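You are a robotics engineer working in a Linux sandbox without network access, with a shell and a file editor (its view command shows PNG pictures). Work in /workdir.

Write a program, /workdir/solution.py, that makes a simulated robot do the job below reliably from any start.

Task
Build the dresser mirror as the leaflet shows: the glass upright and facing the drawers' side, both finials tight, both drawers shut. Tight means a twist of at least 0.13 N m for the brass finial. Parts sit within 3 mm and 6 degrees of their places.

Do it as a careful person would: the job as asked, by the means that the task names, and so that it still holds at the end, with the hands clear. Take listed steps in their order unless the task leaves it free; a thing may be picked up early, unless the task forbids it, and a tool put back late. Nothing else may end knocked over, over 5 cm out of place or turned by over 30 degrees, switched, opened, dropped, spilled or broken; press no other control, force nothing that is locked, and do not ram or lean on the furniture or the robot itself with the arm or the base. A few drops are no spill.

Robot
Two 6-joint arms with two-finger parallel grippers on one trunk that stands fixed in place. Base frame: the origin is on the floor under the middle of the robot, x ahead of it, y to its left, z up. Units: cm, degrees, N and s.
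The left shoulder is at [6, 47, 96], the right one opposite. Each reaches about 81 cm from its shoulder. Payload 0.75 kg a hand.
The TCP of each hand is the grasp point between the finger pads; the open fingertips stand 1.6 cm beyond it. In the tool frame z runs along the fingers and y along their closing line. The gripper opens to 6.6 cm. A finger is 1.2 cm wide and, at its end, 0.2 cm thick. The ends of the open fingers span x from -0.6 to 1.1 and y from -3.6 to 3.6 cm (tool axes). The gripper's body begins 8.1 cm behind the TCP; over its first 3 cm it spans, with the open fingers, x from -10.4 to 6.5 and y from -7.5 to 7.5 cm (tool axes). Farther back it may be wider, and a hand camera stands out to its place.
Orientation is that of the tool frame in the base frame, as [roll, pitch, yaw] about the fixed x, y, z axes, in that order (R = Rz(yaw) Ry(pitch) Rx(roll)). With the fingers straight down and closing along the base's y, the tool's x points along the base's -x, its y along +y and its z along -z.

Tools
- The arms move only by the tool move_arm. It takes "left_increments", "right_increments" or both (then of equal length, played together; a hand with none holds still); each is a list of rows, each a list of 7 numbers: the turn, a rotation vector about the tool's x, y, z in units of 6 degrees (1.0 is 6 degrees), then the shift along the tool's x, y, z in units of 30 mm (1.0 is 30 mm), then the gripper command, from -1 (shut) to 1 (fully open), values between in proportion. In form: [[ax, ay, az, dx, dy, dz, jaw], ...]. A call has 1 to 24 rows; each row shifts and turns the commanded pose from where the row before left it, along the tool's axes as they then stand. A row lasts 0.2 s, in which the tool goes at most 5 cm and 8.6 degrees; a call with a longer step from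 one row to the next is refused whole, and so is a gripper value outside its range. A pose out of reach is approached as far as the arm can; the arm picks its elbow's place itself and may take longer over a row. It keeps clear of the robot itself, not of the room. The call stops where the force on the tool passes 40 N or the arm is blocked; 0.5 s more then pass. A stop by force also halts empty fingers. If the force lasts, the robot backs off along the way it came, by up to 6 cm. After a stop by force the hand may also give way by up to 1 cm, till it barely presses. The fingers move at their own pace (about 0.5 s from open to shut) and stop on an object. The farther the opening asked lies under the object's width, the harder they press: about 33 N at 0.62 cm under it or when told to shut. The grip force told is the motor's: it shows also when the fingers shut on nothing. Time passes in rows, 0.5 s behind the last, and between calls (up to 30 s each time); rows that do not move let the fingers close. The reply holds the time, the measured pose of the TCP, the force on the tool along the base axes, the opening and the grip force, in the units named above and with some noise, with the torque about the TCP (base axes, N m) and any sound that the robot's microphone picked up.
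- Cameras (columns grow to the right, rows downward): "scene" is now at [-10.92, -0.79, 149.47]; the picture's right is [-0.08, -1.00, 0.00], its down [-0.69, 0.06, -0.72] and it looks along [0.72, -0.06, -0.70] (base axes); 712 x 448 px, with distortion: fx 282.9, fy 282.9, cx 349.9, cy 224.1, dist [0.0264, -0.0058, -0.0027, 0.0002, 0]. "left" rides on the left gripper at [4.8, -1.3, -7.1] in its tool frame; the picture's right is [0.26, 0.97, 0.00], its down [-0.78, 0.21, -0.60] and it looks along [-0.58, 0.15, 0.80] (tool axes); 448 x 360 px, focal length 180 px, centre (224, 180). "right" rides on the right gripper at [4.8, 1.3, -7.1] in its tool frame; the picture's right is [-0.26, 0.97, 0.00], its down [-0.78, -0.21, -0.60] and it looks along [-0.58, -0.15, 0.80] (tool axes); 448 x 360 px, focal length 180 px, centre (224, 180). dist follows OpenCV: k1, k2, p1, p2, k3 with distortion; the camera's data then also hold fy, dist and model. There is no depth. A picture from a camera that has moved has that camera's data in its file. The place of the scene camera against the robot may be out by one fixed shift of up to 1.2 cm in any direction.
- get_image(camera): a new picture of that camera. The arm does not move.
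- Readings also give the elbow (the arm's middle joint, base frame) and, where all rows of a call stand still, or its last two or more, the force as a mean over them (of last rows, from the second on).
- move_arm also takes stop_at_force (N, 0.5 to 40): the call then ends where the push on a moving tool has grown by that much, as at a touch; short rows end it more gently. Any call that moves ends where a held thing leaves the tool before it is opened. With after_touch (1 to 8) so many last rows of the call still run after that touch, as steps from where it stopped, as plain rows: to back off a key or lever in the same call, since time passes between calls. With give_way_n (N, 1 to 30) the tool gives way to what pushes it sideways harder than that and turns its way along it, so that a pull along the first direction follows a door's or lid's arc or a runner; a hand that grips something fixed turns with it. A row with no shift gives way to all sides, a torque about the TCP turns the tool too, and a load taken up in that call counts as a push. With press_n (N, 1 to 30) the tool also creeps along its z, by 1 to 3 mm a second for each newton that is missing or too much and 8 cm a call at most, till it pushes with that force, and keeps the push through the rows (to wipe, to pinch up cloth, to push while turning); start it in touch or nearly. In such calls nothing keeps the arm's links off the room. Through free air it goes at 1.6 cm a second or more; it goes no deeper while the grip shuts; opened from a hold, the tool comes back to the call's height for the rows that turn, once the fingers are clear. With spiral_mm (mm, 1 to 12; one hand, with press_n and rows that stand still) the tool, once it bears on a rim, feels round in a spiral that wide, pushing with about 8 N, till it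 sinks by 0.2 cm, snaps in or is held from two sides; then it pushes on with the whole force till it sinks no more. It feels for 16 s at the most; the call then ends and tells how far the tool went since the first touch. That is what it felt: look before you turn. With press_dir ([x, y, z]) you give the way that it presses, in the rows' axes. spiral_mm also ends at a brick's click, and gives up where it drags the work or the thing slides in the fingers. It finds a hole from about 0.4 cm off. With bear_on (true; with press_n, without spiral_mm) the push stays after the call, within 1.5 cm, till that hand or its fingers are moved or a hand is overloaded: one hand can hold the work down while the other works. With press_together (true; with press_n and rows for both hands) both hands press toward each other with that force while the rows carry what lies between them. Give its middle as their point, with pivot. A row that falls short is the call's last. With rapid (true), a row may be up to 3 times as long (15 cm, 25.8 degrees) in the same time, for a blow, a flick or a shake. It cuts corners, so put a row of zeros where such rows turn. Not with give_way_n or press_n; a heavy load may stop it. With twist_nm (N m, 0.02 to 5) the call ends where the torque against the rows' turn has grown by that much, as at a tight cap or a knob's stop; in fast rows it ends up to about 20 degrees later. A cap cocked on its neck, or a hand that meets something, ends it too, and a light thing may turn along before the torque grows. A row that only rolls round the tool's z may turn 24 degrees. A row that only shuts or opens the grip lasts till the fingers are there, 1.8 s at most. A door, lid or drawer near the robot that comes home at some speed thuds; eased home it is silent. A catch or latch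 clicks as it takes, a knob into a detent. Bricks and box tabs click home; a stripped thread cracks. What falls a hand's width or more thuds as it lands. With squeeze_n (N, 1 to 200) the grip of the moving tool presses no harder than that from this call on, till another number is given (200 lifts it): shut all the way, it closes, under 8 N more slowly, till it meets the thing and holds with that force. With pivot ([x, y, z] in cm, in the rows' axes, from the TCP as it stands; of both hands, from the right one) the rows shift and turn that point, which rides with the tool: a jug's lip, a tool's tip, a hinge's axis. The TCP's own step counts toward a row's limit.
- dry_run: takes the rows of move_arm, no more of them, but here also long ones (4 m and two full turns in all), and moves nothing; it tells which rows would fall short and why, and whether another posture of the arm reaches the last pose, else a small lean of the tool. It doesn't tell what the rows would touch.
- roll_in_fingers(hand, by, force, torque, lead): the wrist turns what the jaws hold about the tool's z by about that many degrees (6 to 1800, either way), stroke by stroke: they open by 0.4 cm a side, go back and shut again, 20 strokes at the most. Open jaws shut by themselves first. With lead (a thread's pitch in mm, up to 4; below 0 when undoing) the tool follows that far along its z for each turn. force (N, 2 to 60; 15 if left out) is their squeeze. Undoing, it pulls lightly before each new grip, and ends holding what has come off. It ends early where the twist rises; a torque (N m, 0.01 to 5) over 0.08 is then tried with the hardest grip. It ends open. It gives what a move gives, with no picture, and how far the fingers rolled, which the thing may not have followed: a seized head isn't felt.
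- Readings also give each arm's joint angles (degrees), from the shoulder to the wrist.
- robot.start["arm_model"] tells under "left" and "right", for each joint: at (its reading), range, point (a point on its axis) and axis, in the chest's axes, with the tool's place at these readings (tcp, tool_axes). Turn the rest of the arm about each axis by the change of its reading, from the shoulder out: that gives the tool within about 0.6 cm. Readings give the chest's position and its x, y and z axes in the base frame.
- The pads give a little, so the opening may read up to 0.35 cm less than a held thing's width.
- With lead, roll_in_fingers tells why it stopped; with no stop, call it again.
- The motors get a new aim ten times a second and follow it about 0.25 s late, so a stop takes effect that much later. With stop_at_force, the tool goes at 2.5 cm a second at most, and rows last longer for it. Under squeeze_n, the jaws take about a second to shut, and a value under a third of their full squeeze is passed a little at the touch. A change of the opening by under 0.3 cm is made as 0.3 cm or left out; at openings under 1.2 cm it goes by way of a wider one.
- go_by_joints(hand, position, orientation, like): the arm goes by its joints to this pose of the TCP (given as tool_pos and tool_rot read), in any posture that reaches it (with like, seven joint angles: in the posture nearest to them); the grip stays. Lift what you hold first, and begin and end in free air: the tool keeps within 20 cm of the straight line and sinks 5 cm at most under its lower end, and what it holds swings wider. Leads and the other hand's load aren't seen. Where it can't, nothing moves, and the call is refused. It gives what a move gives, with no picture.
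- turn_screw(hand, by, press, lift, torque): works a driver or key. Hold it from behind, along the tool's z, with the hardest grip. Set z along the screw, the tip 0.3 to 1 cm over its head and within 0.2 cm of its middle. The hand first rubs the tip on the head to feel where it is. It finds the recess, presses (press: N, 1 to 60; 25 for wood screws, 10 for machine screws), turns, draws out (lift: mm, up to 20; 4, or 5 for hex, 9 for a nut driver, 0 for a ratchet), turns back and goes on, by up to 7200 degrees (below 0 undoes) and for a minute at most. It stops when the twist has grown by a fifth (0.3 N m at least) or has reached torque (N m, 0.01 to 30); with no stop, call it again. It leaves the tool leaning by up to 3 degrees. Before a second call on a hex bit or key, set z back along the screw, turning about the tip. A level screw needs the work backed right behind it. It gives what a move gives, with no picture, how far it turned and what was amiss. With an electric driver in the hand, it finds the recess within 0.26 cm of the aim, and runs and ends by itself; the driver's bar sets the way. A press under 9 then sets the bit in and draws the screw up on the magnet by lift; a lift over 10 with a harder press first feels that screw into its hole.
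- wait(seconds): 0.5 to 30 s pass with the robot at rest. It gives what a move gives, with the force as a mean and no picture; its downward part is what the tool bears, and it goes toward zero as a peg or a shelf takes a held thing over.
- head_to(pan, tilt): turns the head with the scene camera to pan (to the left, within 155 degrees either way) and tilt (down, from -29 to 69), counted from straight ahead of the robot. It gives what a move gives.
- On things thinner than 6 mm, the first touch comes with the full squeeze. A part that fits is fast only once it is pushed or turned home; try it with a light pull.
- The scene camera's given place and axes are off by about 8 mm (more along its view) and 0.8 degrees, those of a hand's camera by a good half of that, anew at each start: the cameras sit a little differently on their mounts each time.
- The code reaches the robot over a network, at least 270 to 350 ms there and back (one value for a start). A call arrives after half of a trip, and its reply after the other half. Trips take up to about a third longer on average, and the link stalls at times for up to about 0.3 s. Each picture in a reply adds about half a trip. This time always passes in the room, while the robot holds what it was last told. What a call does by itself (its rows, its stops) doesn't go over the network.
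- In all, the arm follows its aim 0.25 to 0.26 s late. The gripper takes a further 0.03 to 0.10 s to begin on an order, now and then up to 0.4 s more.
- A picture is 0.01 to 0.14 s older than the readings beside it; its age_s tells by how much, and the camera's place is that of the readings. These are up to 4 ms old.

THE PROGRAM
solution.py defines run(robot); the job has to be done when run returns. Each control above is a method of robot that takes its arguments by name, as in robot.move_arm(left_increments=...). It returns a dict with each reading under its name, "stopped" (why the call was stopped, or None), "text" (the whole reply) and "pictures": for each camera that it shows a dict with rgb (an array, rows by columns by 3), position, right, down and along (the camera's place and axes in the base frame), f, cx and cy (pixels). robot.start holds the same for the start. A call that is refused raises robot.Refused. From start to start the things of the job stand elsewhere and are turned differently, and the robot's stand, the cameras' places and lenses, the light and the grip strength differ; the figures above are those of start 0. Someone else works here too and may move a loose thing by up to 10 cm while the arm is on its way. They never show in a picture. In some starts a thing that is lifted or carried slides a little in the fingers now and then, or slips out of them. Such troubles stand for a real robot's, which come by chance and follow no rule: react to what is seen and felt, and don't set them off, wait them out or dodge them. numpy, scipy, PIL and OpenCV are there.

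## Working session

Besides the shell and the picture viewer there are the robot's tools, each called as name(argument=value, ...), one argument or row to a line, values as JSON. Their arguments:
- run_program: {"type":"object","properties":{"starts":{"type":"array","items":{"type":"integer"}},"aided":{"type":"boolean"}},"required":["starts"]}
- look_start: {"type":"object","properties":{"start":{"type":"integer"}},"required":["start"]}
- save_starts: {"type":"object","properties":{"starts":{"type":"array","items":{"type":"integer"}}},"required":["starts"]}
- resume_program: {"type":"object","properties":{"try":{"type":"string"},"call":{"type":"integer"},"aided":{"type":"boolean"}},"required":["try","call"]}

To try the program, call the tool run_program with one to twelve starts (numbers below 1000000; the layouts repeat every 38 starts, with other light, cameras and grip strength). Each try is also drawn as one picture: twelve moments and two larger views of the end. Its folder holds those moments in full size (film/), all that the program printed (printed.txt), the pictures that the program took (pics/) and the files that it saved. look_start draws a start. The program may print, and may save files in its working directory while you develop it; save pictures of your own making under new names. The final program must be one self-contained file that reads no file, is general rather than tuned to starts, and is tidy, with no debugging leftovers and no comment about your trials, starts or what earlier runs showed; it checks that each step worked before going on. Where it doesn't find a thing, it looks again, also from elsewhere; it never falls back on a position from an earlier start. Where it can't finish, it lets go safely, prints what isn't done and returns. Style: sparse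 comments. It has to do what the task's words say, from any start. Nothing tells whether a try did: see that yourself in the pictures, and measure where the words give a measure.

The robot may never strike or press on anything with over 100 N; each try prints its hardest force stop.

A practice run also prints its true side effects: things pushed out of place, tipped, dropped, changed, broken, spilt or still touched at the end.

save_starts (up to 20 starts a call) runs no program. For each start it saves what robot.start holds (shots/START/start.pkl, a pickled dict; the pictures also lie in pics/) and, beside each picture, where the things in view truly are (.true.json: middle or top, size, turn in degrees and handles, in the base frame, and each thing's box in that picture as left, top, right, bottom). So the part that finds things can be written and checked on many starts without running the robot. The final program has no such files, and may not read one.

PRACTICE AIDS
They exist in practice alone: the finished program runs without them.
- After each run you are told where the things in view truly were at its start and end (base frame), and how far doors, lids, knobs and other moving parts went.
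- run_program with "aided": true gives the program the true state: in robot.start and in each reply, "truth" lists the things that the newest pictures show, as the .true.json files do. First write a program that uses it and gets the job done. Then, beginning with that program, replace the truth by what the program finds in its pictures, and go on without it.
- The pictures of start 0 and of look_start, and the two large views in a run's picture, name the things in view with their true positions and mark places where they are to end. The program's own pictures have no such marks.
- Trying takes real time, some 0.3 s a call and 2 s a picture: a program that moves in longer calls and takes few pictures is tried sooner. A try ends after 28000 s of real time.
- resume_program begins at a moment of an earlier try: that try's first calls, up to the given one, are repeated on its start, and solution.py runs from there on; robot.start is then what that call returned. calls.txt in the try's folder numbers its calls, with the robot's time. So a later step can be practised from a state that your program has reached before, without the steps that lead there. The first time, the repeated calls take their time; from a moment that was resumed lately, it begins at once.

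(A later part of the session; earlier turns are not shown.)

```bash
cd /workdir/dev; cat src/a_geometry.py src/b_solids.py par.py; cat par.json fpar.json
```

```text
"""Builds the dresser mirror: uprights, mirror, crest rail, finials, drawers.

Parts are found by fitting solid models to the edges in the pictures. One Kalman filter holds the
parts' poses together with the errors of the arms and cameras. Units: cm, N, radians.
"""
import itertools
import math

import cv2
import numpy as np
from scipy import ndimage
from scipy.spatial.transform import Rotation

DEG = math.pi / 180
X, Y, Z = np.eye(3)


# ---------------------------------------------------------------- geometry

def norm(v):
    return float(np.linalg.norm(v))


def unit(v):
    return np.asarray(v, float) / norm(v)


def rot(v):
    return cv2.Rodrigues(np.asarray(v, float))[0]


def rotvec(R):
    return Rotation.from_matrix(R).as_rotvec()


def pose(R=None, p=(0, 0, 0)):
    T = np.eye(4)
    if R is not None:
        T[:3, :3] = R
    T[:3, 3] = p
    return T


def shift(x=0.0, y=0.0, z=0.0):
    return pose(None, (x, y, z))


def turn(axis, angle):
    return pose(rot(np.asarray(axis, float) * angle))


def inv(T):
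    return pose(T[:3, :3].T, -T[:3, :3].T @ T[:3, 3])


def apply(T, points):
    return np.asarray(points, float) @ T[:3, :3].T + T[:3, 3]


def frame(z, x):
    """Rotation with the given z axis and its x axis as near to x as can be."""
    z = unit(z)
    x = unit(np.asarray(x, float) - z * np.dot(x, z))
    return np.column_stack([x, np.cross(z, x), z])


def nudged(T, d):
    """T shifted by d[:3] and turned about its own origin by d[3:], both along the outer axes."""
    return pose(rot(d[3:]) @ T[:3, :3], T[:3, 3] + d[:3])


def gap(A, B):
    """The nudge that takes A to B."""
    return np.concatenate([B[:3, 3] - A[:3, 3], rotvec(B[:3, :3] @ A[:3, :3].T)])


def blend(A, B, t):
    return nudged(A, gap(A, B) * t)


def angle_between(a, b):
    return math.acos(np.clip(np.dot(unit(a), unit(b)), -1, 1))


def heading(v):
    return math.atan2(v[1], v[0])


def wrap(a):
    return (a + math.pi) % (2 * math.pi) - math.pi


def skew(v):
    return np.array([[0, -v[2], v[1]], [v[2], 0, -v[0]], [-v[1], v[0], 0]])


# ---------------------------------------------------------------- solid models

NOTHING, WOOD, PALE, BRASS, BOARD, TABLE, HOLE, GLASS, ROBOT = range(9)


class Solid:
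    """Convex body between two matching rings of corners."""

    def __init__(self, a, b, material):
        a, b = np.asarray(a, float), np.asarray(b, float)
        n = len(a)
        self.material = material
        self.corners = np.vstack([a, b])
        self.centre = self.corners.mean(0)
        self.radius = np.linalg.norm(self.corners - self.centre, axis=1).max()
        a2, b2 = np.roll(a, -1, 0), np.roll(b, -1, 0)
        normals = np.vstack([np.cross(a2 - b, b2 - a), np.cross(a, a2).sum(0), np.cross(b, b2).sum(0)])
        normals /= np.linalg.norm(normals, axis=1, keepdims=True)
        anchors = np.vstack([(a + a2 + b + b2) / 4, a[:1], b[:1]])
        self.normals = normals * np.sign(((anchors - self.centre) * normals).sum(1))[:, None]
        self.offsets = (self.normals * anchors).sum(1)
        self.edges = [e for i in range(n) for e in
                      ((a[i], b[i], i, (i - 1) % n), (a[i], a2[i], i, n), (b[i], b2[i], i, n + 1))]


def box(x0, x1, y0, y1, z0, z1, material, taper=0.0):
    def ring(z, d):
        return [(x0 + d, y0 + d, z), (x1 - d, y0 + d, z), (x1 - d, y1 - d, z), (x0 + d, y1 - d, z)]
    return [Solid(ring(z0, 0), ring(z1, taper), material)]


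def lathe(profile, material, at=np.eye(4), sides=16):
    t = np.arange(sides) * 2 * math.pi / sides
    rings = [apply(at, np.column_stack([r * np.cos(t), r * np.sin(t), np.full(sides, z)])) for z, r in profile]
    return [Solid(a, b, material) for a, b in zip(rings, rings[1:])]


def arch(half, thick, base, side, top, material):
    """Board standing in the xz plane whose top is a circular arc."""
    rise = top - side
    r = (half * half + rise * rise) / (2 * rise)
    outline = [(x, top - r + math.sqrt(r * r - x * x)) for x in np.linspace(-half, half, 11)]
    outline += [(half, base), (-half, base)]
    return [Solid(*[[(x, y, z) for x, z in outline] for y in (-thick / 2, thick / 2)], material)]


class Shape:
    """Solids with points strung along their edges."""

    def __init__(self, solids, spacing=0.2):
        self.solids = solids
        self.corners = np.vstack([s.corners for s in solids])
        self.low, self.high = self.corners.min(0), self.corners.max(0)
        rows = []
        for s in solids:
            for p, q, f, g in s.edges:
                n = max(1, round(norm(q - p) / spacing + 0.013))
                t = (np.arange(n)[:, None] + 0.5) / n
                rest = np.concatenate([unit(q - p), s.normals[f], s.normals[g]])
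                rows.append(np.hstack([p + t * (q - p), np.tile(rest, (n, 1))]))
        self.points, self.tangents, self.face_a, self.face_b = np.split(np.vstack(rows), 4, axis=1)
        self.sharp = (self.face_a * self.face_b).sum(1) < 0.8

    def outline(self, eye):
        """Indices of the points on creases or on the silhouette, as seen from eye."""
        a = ((eye - self.points) * self.face_a).sum(1) > 0
        b = ((eye - self.points) * self.face_b).sum(1) > 0
        return np.flatnonzero((a != b) | (a & self.sharp))

    def depth_inside(self, points):
        """How far each point lies inside the shape; negative outside."""
        return np.max([(s.offsets - points @ s.normals.T).min(1) for s in self.solids], axis=0)


def cast(items, eye, rays):
    """Distance, material, normal and item number of what each unit ray from eye meets first."""
    n = len(rays)
    depth, material, normal, owner = np.full(n, 1e4), np.zeros(n, int), np.zeros((n, 3)), np.full(n, -1)
    for k, (shape, T) in enumerate(items):
        o, d = apply(inv(T), eye), rays @ T[:3, :3]
        for s in shape.solids:
            c = s.centre - o
            reach = c @ c - s.radius ** 2
            i = np.flatnonzero(d @ c > math.sqrt(reach)) if reach > 0 else np.arange(n)
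            if not len(i):
                continue
            slope = d[i] @ s.normals.T
            slope[slope == 0] = 1e-12
            t = (s.offsets - s.normals @ o) / slope
            entering = np.where(slope < 0, t, -1e9)
            face = entering.argmax(1)
            near = entering[np.arange(len(i)), face]
            hit = (near > 0) & (near < np.where(slope > 0, t, 1e9).min(1)) & (near < depth[i])
            i = i[hit]
            depth[i], material[i], owner[i] = near[hit], s.material, k
            normal[i] = s.normals[face[hit]] @ T[:3, :3].T
    return depth, material, normal, owner
import json,os
PAR=dict(
 pl_foot=0.3, mo_x=8.8, mo_y=2.0, mo_w=0.75, op_x0=0.6, op_x1=6.2, op_z0=1.1, op_z1=4.0,
 up_len=16.8, up_ten=1.7, te_w=0.75, te_tap=0.1, gr_z=8.8, gr_w=0.45, gr_d=0.55, st_r=0.27,
 mi_w=7.4, mi_st=1.3, mi_h=13.3, mi_side=13.0, mi_tr=11.3, mi_br=1.2, mi_b0=0.0, mi_rt=0.55, mi_bt=0.55, pin_z=7.0, pin_r=0.3, gl=0.1,
 ra_h=1.1, ra_hole=0.38, cr_w=5.2, cr_t=0.9, ra_x=8.8,
 dr_w=2.7, dr_l=8.4, dr_h=2.8, dr_z=0.2, dr_t=0.4, dr_fl=0.5, dr_ft=0.6, kn_r=0.65, kn_s=0.25, kn_z=1.8, kn_a=0.8, kn_b=1.3,
 bo_t=0.9, ba_x0=-29.8, ba_x1=-19.3, ba_w=0.45, ba_y0=-12.5, ba_y1=-2.5, bl_x=5.3, bl_w=0.8, bl_in=0.65, bl_out=2.0, mi_cx=25.0, mi_cy=11.5, pg_x0=25., pg_x1=31., pg_y=-8., pg_r=0.25, pg_h=0.9,
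 f_r0=0.85, f_z0=0.35, f_z1=0.7, f_r1=0.55, f_z2=1.2, f_z3=1.65, f_z4=2.6, f_z5=3.15, f_r5=0.35, f_r6=0.28, f_b=0.28, f_r2=0.6)
if os.path.exists('/workdir/dev/par.json'): PAR.update(json.load(open('/workdir/dev/par.json')))
def make(g,P=None):
    P=type('P',(),P or PAR); box,lathe,arch,Shape,shift,turn=[g[k] for k in 'box lathe arch Shape shift turn'.split()]
    WOOD,PALE,BRASS,BOARD,TABLE,HOLE,GLASS=[g[k] for k in 'WOOD PALE BRASS BOARD TABLE HOLE GLASS'.split()]
    X,Y,Z,DEG=g['X'],g['Y'],g['Z'],g['DEG']
    def plinth():
        s=box(-11.2,11.2,-5.2,5.2,P.pl_foot,5.8,WOOD)
        for k in (-1,1):
            s+=box(k*P.mo_x-P.mo_w,k*P.mo_x+P.mo_w,P.mo_y-P.mo_w,P.mo_y+P.mo_w,5.79,5.805,HOLE)
            s+=box(k*P.op_x0,k*P.op_x1,-5.205,-5.19,P.op_z0,P.op_z1,HOLE)
        return Shape(s)
    def upright():
        s=box(-1.1,1.1,-1,1,0,P.gr_z,WOOD)+box(-1.1,1.1-P.gr_d,-1,1,P.gr_z,P.up_len,WOOD)
        for k in (-1,1): s+=box(1.1-P.gr_d,1.1,k*P.gr_w,k,P.gr_z,P.up_len,WOOD)
        s+=box(-P.te_w,P.te_w,-P.te_w,P.te_w,0,-P.up_ten,PALE,P.te_tap)
        s+=lathe([(P.up_len,P.st_r),(20.9-P.up_ten,P.st_r)],BRASS)
        return Shape(s)
    def mirror():
        i=P.mi_w-P.mi_st
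        s=arch(i,2*P.mi_rt,P.mi_tr,P.mi_side,14.2,WOOD)+box(-i,i,-P.mi_bt,P.mi_bt,P.mi_b0,P.mi_br,WOOD)+box(-i,i,-P.gl,P.gl,P.mi_br,P.mi_tr,GLASS)
        for k in (-1,1):
            s+=box(k*i,k*P.mi_w,-.7,.7,0,P.mi_h,WOOD)+lathe([(P.mi_w,P.pin_r),(8.2,P.pin_r)],BRASS,shift(z=P.pin_z)@turn(Y,k*90*DEG))
        return Shape(s)
    def rail():
        s=box(-10.4,10.4,-1.2,1.2,0,P.ra_h,WOOD)+arch(P.cr_w,P.cr_t,P.ra_h-.05,P.ra_h,3.6,WOOD)
        for k in (-1,1): s+=lathe([(-.005,P.ra_hole),(P.ra_h+.005,P.ra_hole)],HOLE,shift(k*P.ra_x))
        return Shape(s)
    def drawer():
        w,t,l=P.dr_w,P.dr_t,P.dr_l; z0,z1=P.dr_z,P.dr_z+P.dr_h
        s=box(-3.2,3.2,-P.dr_ft,0,0,3.6,WOOD)+box(-w,w,0,l,z0,z0+P.dr_fl,PALE)+box(-w,w,l-t,l,z0,z1,PALE)
        for k in (-1,1): s+=box(k*(w-t),k*w,0,l,z0,z1,PALE)
        e=10.7-l-P.dr_ft
        s+=lathe([(0,P.kn_s),(P.kn_a,P.kn_s),(P.kn_b,P.kn_r),(e,P.kn_r)],BRASS,shift(0,-P.dr_ft,P.kn_z)@turn(X,90*DEG))
        return Shape(s)
    def finial():
        s=lathe([(0,P.f_r0),(P.f_z0,P.f_r0),(P.f_z1,P.f_r1),(P.f_z2,P.f_r2),(P.f_z3,1.2),(P.f_z4,1.2),(P.f_z5,P.f_r5),(3.7,P.f_r6)],BRASS)
        s+=lathe([(-.005,P.f_b),(.01,P.f_b)],HOLE)
        return Shape(s)
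    def board():
        s=box(-37,37,-16,16,-P.bo_t,0,BOARD)
        for x in (P.ba_x0,P.ba_x1): s+=box(x-P.ba_w,x+P.ba_w,P.ba_y0,P.ba_y1,0,.8,PALE)
        for k in (-1,1):
            for j in (-1,1): s+=box(P.mi_cx+k*P.bl_x-P.bl_w,P.mi_cx+k*P.bl_x+P.bl_w,P.mi_cy+j*P.bl_in,P.mi_cy+j*P.bl_out,0,1.6,PALE)
        for x in (P.pg_x0,P.pg_x1): s+=lathe([(0,P.pg_r),(P.pg_h,P.pg_r)],PALE,shift(x,P.pg_y))
        return Shape(s)
    return dict(plinth=plinth,upright=upright,mirror=mirror,rail=rail,drawer=drawer,finial=finial,board=board)
FP=dict(tx0=-.45,tx1=.45,ty=0.0,tz0=1.55,tz1=1.65,tt=.12,x0=-1.65,x1=1.3,y0=.47,y1=2.3)
if os.path.exists('/workdir/dev/fpar.json'): FP.update(json.load(open('/workdir/dev/fpar.json')))
def finger(g,s,P=None):
    P=type('P',(),P or FP); Solid,box,lathe,shift,turn,Shape=[g[k] for k in 'Solid box lathe shift turn Shape'.split()]
    a=[(P.tx0,s*P.ty,P.tz0),(P.tx1,s*P.ty,P.tz1),(P.tx1,s*(P.ty+P.tt),P.tz1),(P.tx0,s*(P.ty+P.tt),P.tz0)]
    b=[(P.x0,s*P.y0,-3.5),(P.x1,s*P.y0,-3.5),(P.x1,s*P.y1,-3.5),(P.x0,s*P.y1,-3.5)]
    return Shape([Solid(a,b,g['ROBOT'])])
def knuckle(g,s):
    out=[(-1.8,-3.4),(1.35,-3.4),(2.05,-4.4),(2.2,-5.2),(1.8,-9.0),(-2.3,-9.0),(-2.3,-5.4)]
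    return g['Shape']([g['Solid'](*[[(x,s*y,z) for x,z in out] for y in (.45,2.6)],g['ROBOT'])])
{"pl_foot": 0.1578206430576528, "mo_x": 8.806380329748047, "mo_y": 1.7541475636537984, "mo_w": 0.695210255122598, "op_x0": 0.5461949915261939, "op_x1": 6.478338076439423, "op_z0": 1.345183061717437, "op_z1": 4.1516992900158405, "up_len": 16.503979027835438, "up_ten": 1.9971533456316675, "te_w": 0.744900333946375, "te_tap": 0.07374787825966969, "gr_z": 8.713491865961995, "gr_w": 0.4238046363788708, "gr_d": 0.583326059500258, "st_r": 0.2590676221048614, "mi_w": 7.192513181807793, "mi_st": 1.1624636250477596, "mi_h": 13.175277551116146, "mi_side": 13.029785915521225, "mi_tr": 11.581132255737383, "mi_br": 1.263529560730882, "mi_b0": 0.1258475181768303, "mi_rt": 0.6379185965674755, "mi_bt": 0.655359145688159, "pin_z": 7.30490581317131, "pin_r": 0.1925604230062775, "gl": 0.1, "ra_h": 1.0962339801612886, "ra_hole": 0.38504334756496983, "cr_w": 4.9138105014787286, "cr_t": 1.1588825013803803, "ra_x": 8.835405595359457, "dr_w": 2.733492406820711, "dr_l": 8.588578669932957, "dr_h": 3.1817662721123012, "dr_z": -0.09742516461512385, "dr_t": 0.4056920018634739, "dr_fl": 0.5209430162837619, "dr_ft": 0.6253886500443429, "kn_r": 0.5482349469189954, "kn_s": 0.18474336129253427, "kn_z": 1.8433194955446894, "kn_a": 0.5156641117042717, "kn_b": 0.9203389602621874, "bo_t": 0.7622679869493489, "ba_x0": -29.98120646749586, "ba_x1": -18.973852522217715, "ba_w": 0.4871914537011369, "ba_y0": -12.3350593774283, "ba_y1": -2.7087723637130208, "bl_x": 5.015233914706372, "bl_w": 0.8019776942344762, "bl_in": 0.7449280307599319, "bl_out": 1.9581842034305679, "mi_cx": 25.060612394169098, "mi_cy": 11.51482984152161, "pg_x0": 25.168394818071977, "pg_x1": 31.113663409217935, "pg_y": -7.8034902249976215, "pg_r": 0.19181968660705823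, "pg_h": 1.0747499080171505, "f_r0": 0.85, "f_z0": 0.35, "f_z1": 0.7, "f_r1": 0.55, "f_z2": 1.2, "f_z3": 1.65, "f_z4": 2.6, "f_z5": 3.15, "f_r5": 0.35, "f_r6": 0.28, "f_b": 0.28, "f_r2": 0.6}{"tx0": 0.14912562684294353, "tx1": 0.8064941022966602, "ty": -0.10906351369447889, "tz0": 1.9418894574698753, "tz1": 1.65, "tt": 0.12, "x0": -1.8244331826314921, "x1": 1.831333816014949, "y0": 0.4342440845839274, "y1": 2.3351941585837}
```

```bash
cd /workdir/dev; cat fitdev.py; cat /tmp/f4.py /tmp/f5.py /tmp/show.py
```

```text
import sys,pickle,json,glob,re
g={}
exec(open('/workdir/dev/src/a_geometry.py').read()+open('/workdir/dev/src/b_solids.py').read(),g)
globals().update({k:v for k,v in g.items() if not k.startswith('__')})
import par
np.set_printoptions(precision=2,suppress=True,linewidth=200)
class Pic:
    def __init__(s,p):
        s.rgb=p['rgb']; s.f=p['f']; s.c=np.array([p['cx'],p['cy']],float)-0.5
        s.C=pose(Rotation.from_matrix(np.column_stack([p['right'],p['down'],p['along']])).as_matrix(),p['position'])
        s.h,s.w=s.rgb.shape[:2]
        L=np.log(s.rgb.astype(np.float32)+25)
        F=np.dstack([L.mean(2),1.2*(L[...,0]-L[...,1]),0.8*(L[...,1]-L[...,2])])
        s.F=cv2.GaussianBlur(F,(0,0),.6)
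        s.I=cv2.GaussianBlur(s.rgb.astype(np.float32),(0,0),.6)
    def proj(s,C,P):
        Q=apply(inv(C),P); return Q[:,:2]/np.maximum(Q[:,2:],1e-3)*s.f+s.c,Q[:,2]
    def rays(s,C,uv):
        d=np.column_stack([(uv-s.c)/s.f,np.ones(len(uv))]); d/=np.linalg.norm(d,axis=1,keepdims=True); return d@C[:3,:3].T
def edges(pic,C,items,k,gapx=2.5):
    sh,T=items[k]; eye=C[:3,3]
    i=sh.outline(apply(inv(T),eye)); P=apply(T,sh.points[i]); uv,z=pic.proj(C,P)
    t=pic.proj(C,P+.02*sh.tangents[i]@T[:3,:3].T)[0]-uv; t/=np.linalg.norm(t,axis=1,keepdims=True)+1e-9
    ok=(z>1)&(uv[:,0]>4)&(uv[:,1]>4)&(uv[:,0]<pic.w-5)&(uv[:,1]<pic.h-5)
    i,P,uv,t=i[ok],P[ok],uv[ok],t[ok]; n=np.column_stack([-t[:,1],t[:,0]])
    if not len(i): return None
    d,m,nn,o=[a.reshape(2,len(i),*a.shape[1:]) for a in cast(items,eye,pic.rays(C,np.vstack([uv-.4*n,uv+.4*n])))]
    r=np.linalg.norm(P-eye,axis=1); tol=.08+r*2.5/pic.f
    own=((o==k)&(np.abs(d-r)<tol)).any(0)&(d.min(0)>r-tol)
    real=(m[0]!=m[1])|((nn[0]*nn[1]).sum(1)<.75)|(np.abs(d[0]-d[1])>2*tol)
    ok=np.flatnonzero(own&real&(m!=ROBOT).all(0) if items[k][0].solids[0].material!=ROBOT else own&(m[0]!=m[1]))
    key=np.column_stack([np.floor(uv[ok]/gapx),np.round(np.arctan2(t[ok,1],t[ok,0])%np.pi/.8)%4,np.round(r[ok]/50)])
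    ok=ok[np.unique(key,axis=0,return_index=True)[1]] if len(ok) else ok
    if not len(ok): return None
    return dict(i=i[ok],P=P[ok],uv=uv[ok],n=n[ok],m=m[:,ok].T,k=k,nn=nn[:,ok])
def profile(pic,e,R):
    s=np.arange(-R-1,R+1.01,.5); t=np.column_stack([e['n'][:,1],-e['n'][:,0]])
    F=0
    for a in (-1.2,0,1.2):
        p=(e['uv'][:,None]+s[None,:,None]*e['n'][:,None]+a*t[:,None]).astype(np.float32)
        F=F+cv2.remap(pic.I,p[...,0],p[...,1],cv2.INTER_LINEAR,borderMode=cv2.BORDER_REPLICATE)/3
    G=np.linalg.norm(F[:,2:]-F[:,:-2],axis=2)
    G=G/(ndimage.uniform_filter1d(F.mean(2),9,axis=1)[:,1:-1]+30)
    return s[1:-1],G
def match(pic,e,sig):
    s,G=profile(pic,e,math.ceil(2.5*sig))
    a,b,c=G[:,:-2],G[:,1:-1],G[:,2:]; s=s[1:-1]
    W=((b>=a)&(b>c))*b**2/(b**2+.1**2)*np.exp(-.5*(s/sig)**2)
    j=W.argmax(1); r=np.arange(len(j))
    off=s[j]+.25*(a-c)[r,j]/np.minimum((a-2*b+c)[r,j],-1e-6)*(W[r,j]>0)
    return off,W[r,j]
def jac(pic,C,P,n,origin):
    Q=apply(inv(C),P)
    gq=pic.f/Q[:,2:]*np.column_stack([n,-(n*Q[:,:2]).sum(1)/Q[:,2]])@C[:3,:3].T
    return np.hstack([gq,np.cross(P-origin,gq)])
def draw(pic,C,items,ks,scale=2,flip=False):
    im=cv2.resize((255*(pic.rgb/255.)**.75).astype(np.uint8)[...,::-1],None,fx=scale,fy=scale,interpolation=cv2.INTER_CUBIC).copy()
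    for k in ks:
        e=edges(pic,C,items,k)
        if e is None: continue
        for u in (e['uv']+.5)*scale-.5: cv2.circle(im,(int(round(u[0]*8)),int(round(u[1]*8))),6,(0,255,0),-1,cv2.LINE_AA,3)
    return im[::-1,::-1].copy() if flip else im
def Rzp(yaw,p): return pose(rot(Z*yaw*DEG),p)
def truth_items(tr):
    out=[]; by=[t for t in tr if 'board' in t['name']]; byaw=by[0]['yaw'] if by else -90
    for t in tr:
        n=t['name'].split()[-1]; c=np.array(t['centre'],float); B=Rzp(t['yaw'],[c[0],c[1],74.9])
        if n in('plinth','rail','mirror','board'): out.append((n,B))
        if n=='drawer': out.append((n,B@shift(0,-5.35+10.7-par.PAR['dr_l'],0)))
        if n=='upright':
            a=rot(Z*byaw*DEG)@[-1,0,0]; out.append((n,pose(frame(a,Z),c)@shift(z=-10.45+par.PAR['up_ten'])))
        if n=='finial': out.append((n,pose(None,c)))
    return out
def tile(ims,cols,out='/tmp/m.png'):
    H=max(i.shape[0] for i in ims); W=max(i.shape[1] for i in ims)
    ims=[cv2.copyMakeBorder(i,0,H-i.shape[0],0,W-i.shape[1],0) for i in ims]
    while len(ims)%cols: ims.append(np.zeros_like(ims[0]))
    cv2.imwrite(out,np.vstack([np.hstack(ims[i:i+cols]) for i in range(0,len(ims),cols)]))
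import base0
def omaps(pic):
    if not hasattr(pic,'om'):
        gx,gy=[cv2.Sobel(pic.I,cv2.CV_32F,*d,scale=1/8) for d in ((1,0),(0,1))]
        den=cv2.blur(pic.I.mean(2),(5,5))+30
        xx,xy,yy=[cv2.GaussianBlur((a*b).sum(2),(0,0),.8)/den**2 for a,b in((gx,gx),(gx,gy),(gy,gy))]
        out=[]
        for a in np.arange(12)*np.pi/12:
            c,s=np.cos(a),np.sin(a); v=np.maximum(c*c*xx+2*c*s*xy+s*s*yy-4*(s*s*xx-2*c*s*xy+c*c*yy),0)
            out.append(cv2.GaussianBlur((v/(v+.08**2)).astype(np.float32),(0,0),1.))
        pic.om=np.array(out)
    return pic.om
rng=np.random.default_rng(0)
def search(pic,C,es,sd,extra=None):
    P=np.vstack([e['P'] for e in es]); n=np.vstack([e['n'] for e in es]); uv=np.vstack([e['uv'] for e in es])
    i=rng.permutation(len(P))[:250]; P,n,uv=P[i],n[i],uv[i]
    Ju,Jv=[-jac(pic,C,P,np.tile(a,(len(P),1)),C[:3,3]) for a in np.eye(2)]
    o=np.round(np.arctan2(n[:,1],n[:,0])/np.pi*12).astype(int)%12; M=omaps(pic)
    def sc(x):
        u=np.clip(uv[:,0]+(x*sd)@Ju.T+.5,0,pic.w-1).astype(int); v=np.clip(uv[:,1]+(x*sd)@Jv.T+.5,0,pic.h-1).astype(int)
        return M[o,v,u].mean(1)-.002*(x**2).sum(1)
    x=rng.normal(size=(6000,6))
    for s in (.4,.25,.15,.08,.04):
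        x=x[np.argsort(-sc(x))[:40]]; x=np.vstack([x,np.repeat(x,40,0)+rng.normal(size=(1600,6))*s])
    v=sc(x); return x[v.argmax()]*sd,v.max()
def hand_items(h,w,C,mount,P=None):
    T=C@inv(mount)
    return [(par.finger(g,s,P),T@shift(y=s*w/2)) for s in (1,-1)]+[(par.knuckle(g,s),T@shift(y=s*w/2)) for s in (1,-1)]
import sys; sys.path.insert(0,'/workdir/dev')
from fitdev import *
Dm=np.load('/workdir/dev/mounts.npy')
def alltruth(s):
    out={}
    for c in ('scene','left','right'):
        for t in json.load(open(f'/workdir/shots/{s}/pics/000_{c}.true.json'))['things']: out[t['name'],tuple(t['centre'])]=t
    return list(out.values())
P=dict(par.PAR); SH={k:f() for k,f in par.make(g,P).items()}
objs=[];views=[]
for run,s,skip in (('005_start23',23,()),('004_start33',33,('up4','pl0','pl1','pl2','dr0','dr1','fin2'))):
    its=[(n,T) for n,T in truth_items(alltruth(s)) if n!='finial']; o0=len(objs); objs+=its
    for tag,c,rd,p in pickle.load(open(f'/workdir/runs/{run}/log.pkl','rb')):
        if c=='scene' or tag[:3] in('jaw','lea') or tag=='fin00': continue
        ks=[k for k in range(o0,len(objs)) if not(s==33 and objs[k][0]=='upright' and tag not in('up0','up1','up2','up3'))]
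        pic=Pic(p); m=nudged(base0.CAM[c],Dm[2*s+(c=='right')])
        views.append(dict(tag=f'{s}{tag}',pic=pic,h=c,w=rd[c+'_grip_width'],mount=m,ks=ks,C=pic.C@inv(base0.CAM[c])@m,rd=rd,s=s))
for v in views:
    pic=v['pic']; C0=v['C']
    for rep,sd in enumerate(([.5]*3+[3*DEG]*3,[.4]*3+[1*DEG]*3)):
        C=v['C']; items=[(SH[objs[k][0]],objs[k][1]) for k in v['ks']]+hand_items(v['h'],v['w'],C,v['mount'])
        es=[e for k in range(len(v['ks'])) if (e:=edges(pic,C,items,k))]
        d,sc=search(pic,C,es,np.array(sd)); v['C']=nudged(C,d)
    del pic.om; v['sc']=sc
    print(v['tag'],round(sc,2),gap(C0,v['C'])/[1,1,1,DEG,DEG,DEG],end=' | ')
pickle.dump((objs,views),open('/tmp/ba.pkl','wb'))
import sys; sys.path.insert(0,'/workdir/dev')
from fitdev import *
objs,views=pickle.load(open('/tmp/ba.pkl','rb')); P=dict(par.PAR); obj0=[T.copy() for n,T in objs]; objs=[list(o) for o in objs]
pref=dict(plinth=('pl_','mo_','op_'),upright=('up_','te_','gr_','st_'),mirror=('mi_w','mi_st','mi_h','mi_side','mi_tr','mi_b','mi_rt','pin_'),rail=('ra_','cr_'),drawer=('dr_','kn_'),board=('ba_','bl_','mi_c','pg_','bo_'))
keys={n:[k for k in P if k.startswith(p)] for n,p in pref.items()}; allk=sum(keys.values(),[])
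nv,no=len(views),len(objs); n=6*(nv+no)+len(allk)
for it,sig in enumerate(eval(sys.argv[1])):
    mk=par.make(g,P); SH={k:mk[k]() for k in pref}
    dS={}
    for nm in pref:
        dS[nm]=[]
        for k in keys[nm]:
            q=par.make(g,{**P,k:P[k]+1e-6})[nm]().points
            dS[nm].append((q-SH[nm].points)/1e-6 if q.shape==SH[nm].points.shape else 0*SH[nm].points)
    H=np.zeros((n,n)); b=np.zeros(n); rs=[]
    for vi,v in enumerate(views):
        pic,C=v['pic'],v['C']; items=[(SH[objs[k][0]],objs[k][1]) for k in v['ks']]+hand_items(v['h'],v['w'],C,v['mount']); r=[]
        for j,k in enumerate(v['ks']):
            e=edges(pic,C,items,j)
            if e is None: continue
            nm,T=objs[k]; off,W=match(pic,e,sig); r+=list(off[W>.1]); W=W/(1+(off/sig*1.5)**2)*.3
            J=jac(pic,C,e['P'],e['n'],C[:3,3]); Jo=jac(pic,C,e['P'],e['n'],T[:3,3])
            A=np.hstack([-J,Jo,np.column_stack([(J[:,:3]*(d[e['i']]@T[:3,:3].T)).sum(1) for d in dS[nm]])])
            ix=np.r_[6*vi:6*vi+6,6*(nv+k):6*(nv+k)+6,[6*(nv+no)+allk.index(q) for q in keys[nm]]]
            H[np.ix_(ix,ix)]+=A.T@(A*W[:,None]); b[ix]+=A.T@(W*off)
        rs+=r; v['res']=np.median(np.abs(r))
    pr=np.r_[np.tile([1/.5**2]*3+[1/(2*DEG)**2]*3,nv),np.concatenate([[1/.04**2]*2+[1/.03**2]+([1/(.1*DEG)**2]*2 if nm!='mirror' else [1/(1*DEG)**2]*2)+[1/(.4*DEG)**2] if nm not in('upright','drawer') else [1/.2**2]*2+[1/.03**2]+[1/(.1*DEG)**2]*2+[1/(.5*DEG)**2] for nm,T in objs]),np.full(len(allk),1/.15**2)]
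    x0=np.r_[np.zeros(6*nv),np.concatenate([gap(a,o[1]) for a,o in zip(obj0,objs)]),np.zeros(len(allk))]
    x=np.linalg.solve(H+np.diag(pr),b-pr*x0)
    for vi,v in enumerate(views): v['C']=nudged(v['C'],x[6*vi:6*vi+6])
    for k,o in enumerate(objs): o[1]=nudged(o[1],x[6*(nv+k):6*(nv+k)+6])
    for k,dx in zip(allk,x[6*(nv+no):]): P[k]+=dx
    print(sig,len(rs),np.median(np.abs(rs)))
print({k:round(float(P[k]),2) for k in allk}); print([(v['tag'],round(float(v['res']),2)) for v in views if v['res']>.3])
print([(o[0],np.round(gap(a,o[1])/[1,1,1,DEG,DEG,DEG],2).tolist()) for a,o in zip(obj0,objs)][:8])
json.dump(P,open('/workdir/dev/par.json','w')); pickle.dump((objs,views),open('/tmp/ba2.pkl','wb'))
import sys; sys.path.insert(0,'/workdir/dev')
from fitdev import *
objs,views=pickle.load(open('/tmp/ba2.pkl','rb')); SH={k:f() for k,f in par.make(g).items()}
ims=[]
for t in sys.argv[1:]:
    v=[v for v in views if v['tag']==t][0]
    items=[(SH[objs[k][0]],objs[k][1]) for k in v['ks']]+hand_items(v['h'],v['w'],v['C'],v['mount'])
    ims.append(draw(v['pic'],v['C'],items,range(len(v['ks'])),2,True)[120:])
tile(ims,2)
```

View /workdir/start0/pics/000_scene.png

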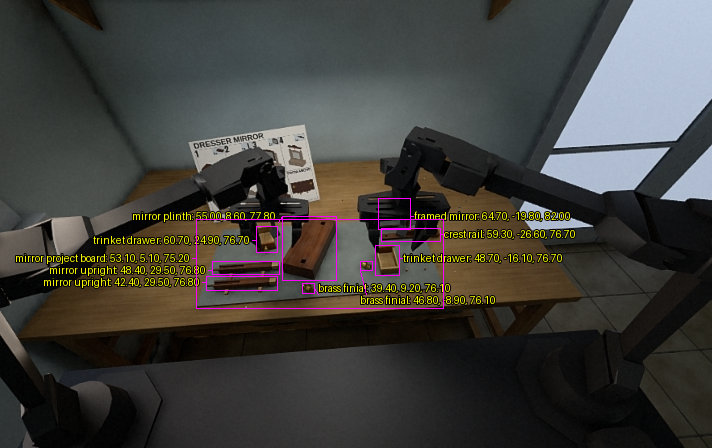

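```bash
cd /workdir; cat shots/5/pics/000_scene.true.json | head -c 3500; echo; ls runs/005_start23 | head -80; ls runs/006_start5; ls /tmp/*.py /tmp/*.pkl; cat dev/mont.py
```

```text
{"time_s": 0.0, "things": [{"name": "mirror plinth", "centre": [57.0, 10.0, 77.8], "size": [22.4, 10.4, 5.8], "yaw": -90.0, "tilt": 0, "foot_top_z": [74.9, 80.7], "box": [306, 217, 386, 260]}, {"name": "mirror upright", "centre": [41.5, 34.4, 76.8], "size": [2.2, 2.0, 20.9], "yaw": -54.0, "tilt": 90, "foot_top_z": [75.7, 77.9], "box": [213, 266, 289, 283]}, {"name": "trinket drawer", "centre": [62.0, 32.5, 76.7], "size": [6.4, 10.7, 3.6], "yaw": 31.0, "tilt": 0, "foot_top_z": [74.9, 78.5], "box": [260, 210, 294, 238]}, {"name": "mirror upright", "centre": [47.5, 34.4, 76.8], "size": [2.2, 2.0, 20.9], "yaw": -54.0, "tilt": 90, "foot_top_z": [75.7, 77.9], "box": [222, 250, 294, 265]}, {"name": "trinket drawer", "centre": [40.1, -5.2, 76.7], "size": [6.4, 10.7, 3.6], "yaw": 74.0, "tilt": 0, "foot_top_z": [74.9, 78.5], "box": [380, 275, 413, 318]}, {"name": "framed mirror", "centre": [63.5, -15.0, 82.0], "size": [16.4, 1.4, 14.2], "yaw": -90.0, "tilt": 0, "foot_top_z": [74.9, 89.1], "box": [408, 201, 463, 236]}, {"name": "crest rail", "centre": [57.2, -16.8, 76.7], "size": [20.8, 2.4, 3.6], "yaw": 106.0, "tilt": 0, "foot_top_z": [74.9, 78.5], "box": [407, 243, 472, 259]}, {"name": "brass finial", "centre": [37.0, 11.7, 76.1], "size": [2.4, 2.4, 3.7], "yaw": 9.0, "tilt": 90, "foot_top_z": [74.9, 77.3], "box": [326, 290, 336, 304]}, {"name": "brass finial", "centre": [37.3, -15.5, 76.1], "size": [2.4, 2.4, 3.7], "yaw": -28.0, "tilt": 90, "foot_top_z": [74.9, 77.3], "box": [432, 302, 446, 314]}, {"name": "mirror project board", "centre": [52.0, 10.0, 75.2], "size": [74.0, 32.0, 2.5], "yaw": -90.0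, "tilt": 0, "foot_top_z": [74.0, 76.5], "box": [200, 211, 484, 322]}]}
calls.txt
film
film.png
log.pkl
pics
printed.txt
solution.py
v_dl0.png
v_dl1.png
v_dl2.png
v_dr0.png
v_dr1.png
v_dr2.png
v_fin00.png
v_fin01.png
v_fin02.png
v_fin10.png
v_fin11.png
v_fin12.png
v_jawleft-0.5.png
v_jawleft-1.png
v_jawleft0.5.png
v_jawleft0.png
v_jawleft1.png
v_jawright-0.5.png
v_jawright-1.png
v_jawright0.5.png
v_jawright0.png
v_jawright1.png
v_mir0.png
v_mir1.png
v_mir2.png
v_mir3.png
v_pl0.png
v_pl2.png
v_pl3.png
v_pl4.png
v_pl5.png
v_rail0.png
v_rail1.png
v_rail2.png
v_scene.png
v_up0.png
v_up1.png
v_up2.png
v_up3.png
v_up4.png
calls.txt
film
film.png
log.pkl
pics
printed.txt
solution.py
v_exta.png
v_extb.png
v_extc.png
v_extd.png
/tmp/ba.pkl
/tmp/ba2.pkl
/tmp/bp.py
/tmp/c.py
/tmp/f1.py
/tmp/f2.py
/tmp/f3.py
/tmp/f4.py
/tmp/f5.py
/tmp/k.py
/tmp/m.py
/tmp/show.py
/tmp/tab.py
import sys,cv2,numpy as np
def mont(files,out,cols=2,scale=2.0,flip=False,gamma=0.7):
    ims=[]
    for f in files:
        im=cv2.imread(f) if isinstance(f,str) else f
        if im is None: continue
        if flip: im=im[::-1,::-1]
        im=cv2.resize(im,None,fx=scale,fy=scale,interpolation=cv2.INTER_CUBIC)
        im=(255*(im/255.)**gamma).astype(np.uint8)
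        if isinstance(f,str): cv2.putText(im,f.split('/')[-1],(5,15),0,.5,(0,255,255),1)
        ims.append(im)
    H=max(i.shape[0] for i in ims); W=max(i.shape[1] for i in ims)
    ims=[cv2.copyMakeBorder(i,0,H-i.shape[0],0,W-i.shape[1],0) for i in ims]
    while len(ims)%cols: ims.append(np.zeros_like(ims[0]))
    cv2.imwrite(out,np.vstack([np.hstack(ims[i:i+cols]) for i in range(0,len(ims),cols)]))
if __name__=='__main__':
    mont(sys.argv[4:],'/tmp/m.png',int(sys.argv[1]),float(sys.argv[2]),sys.argv[3]=='1')
```

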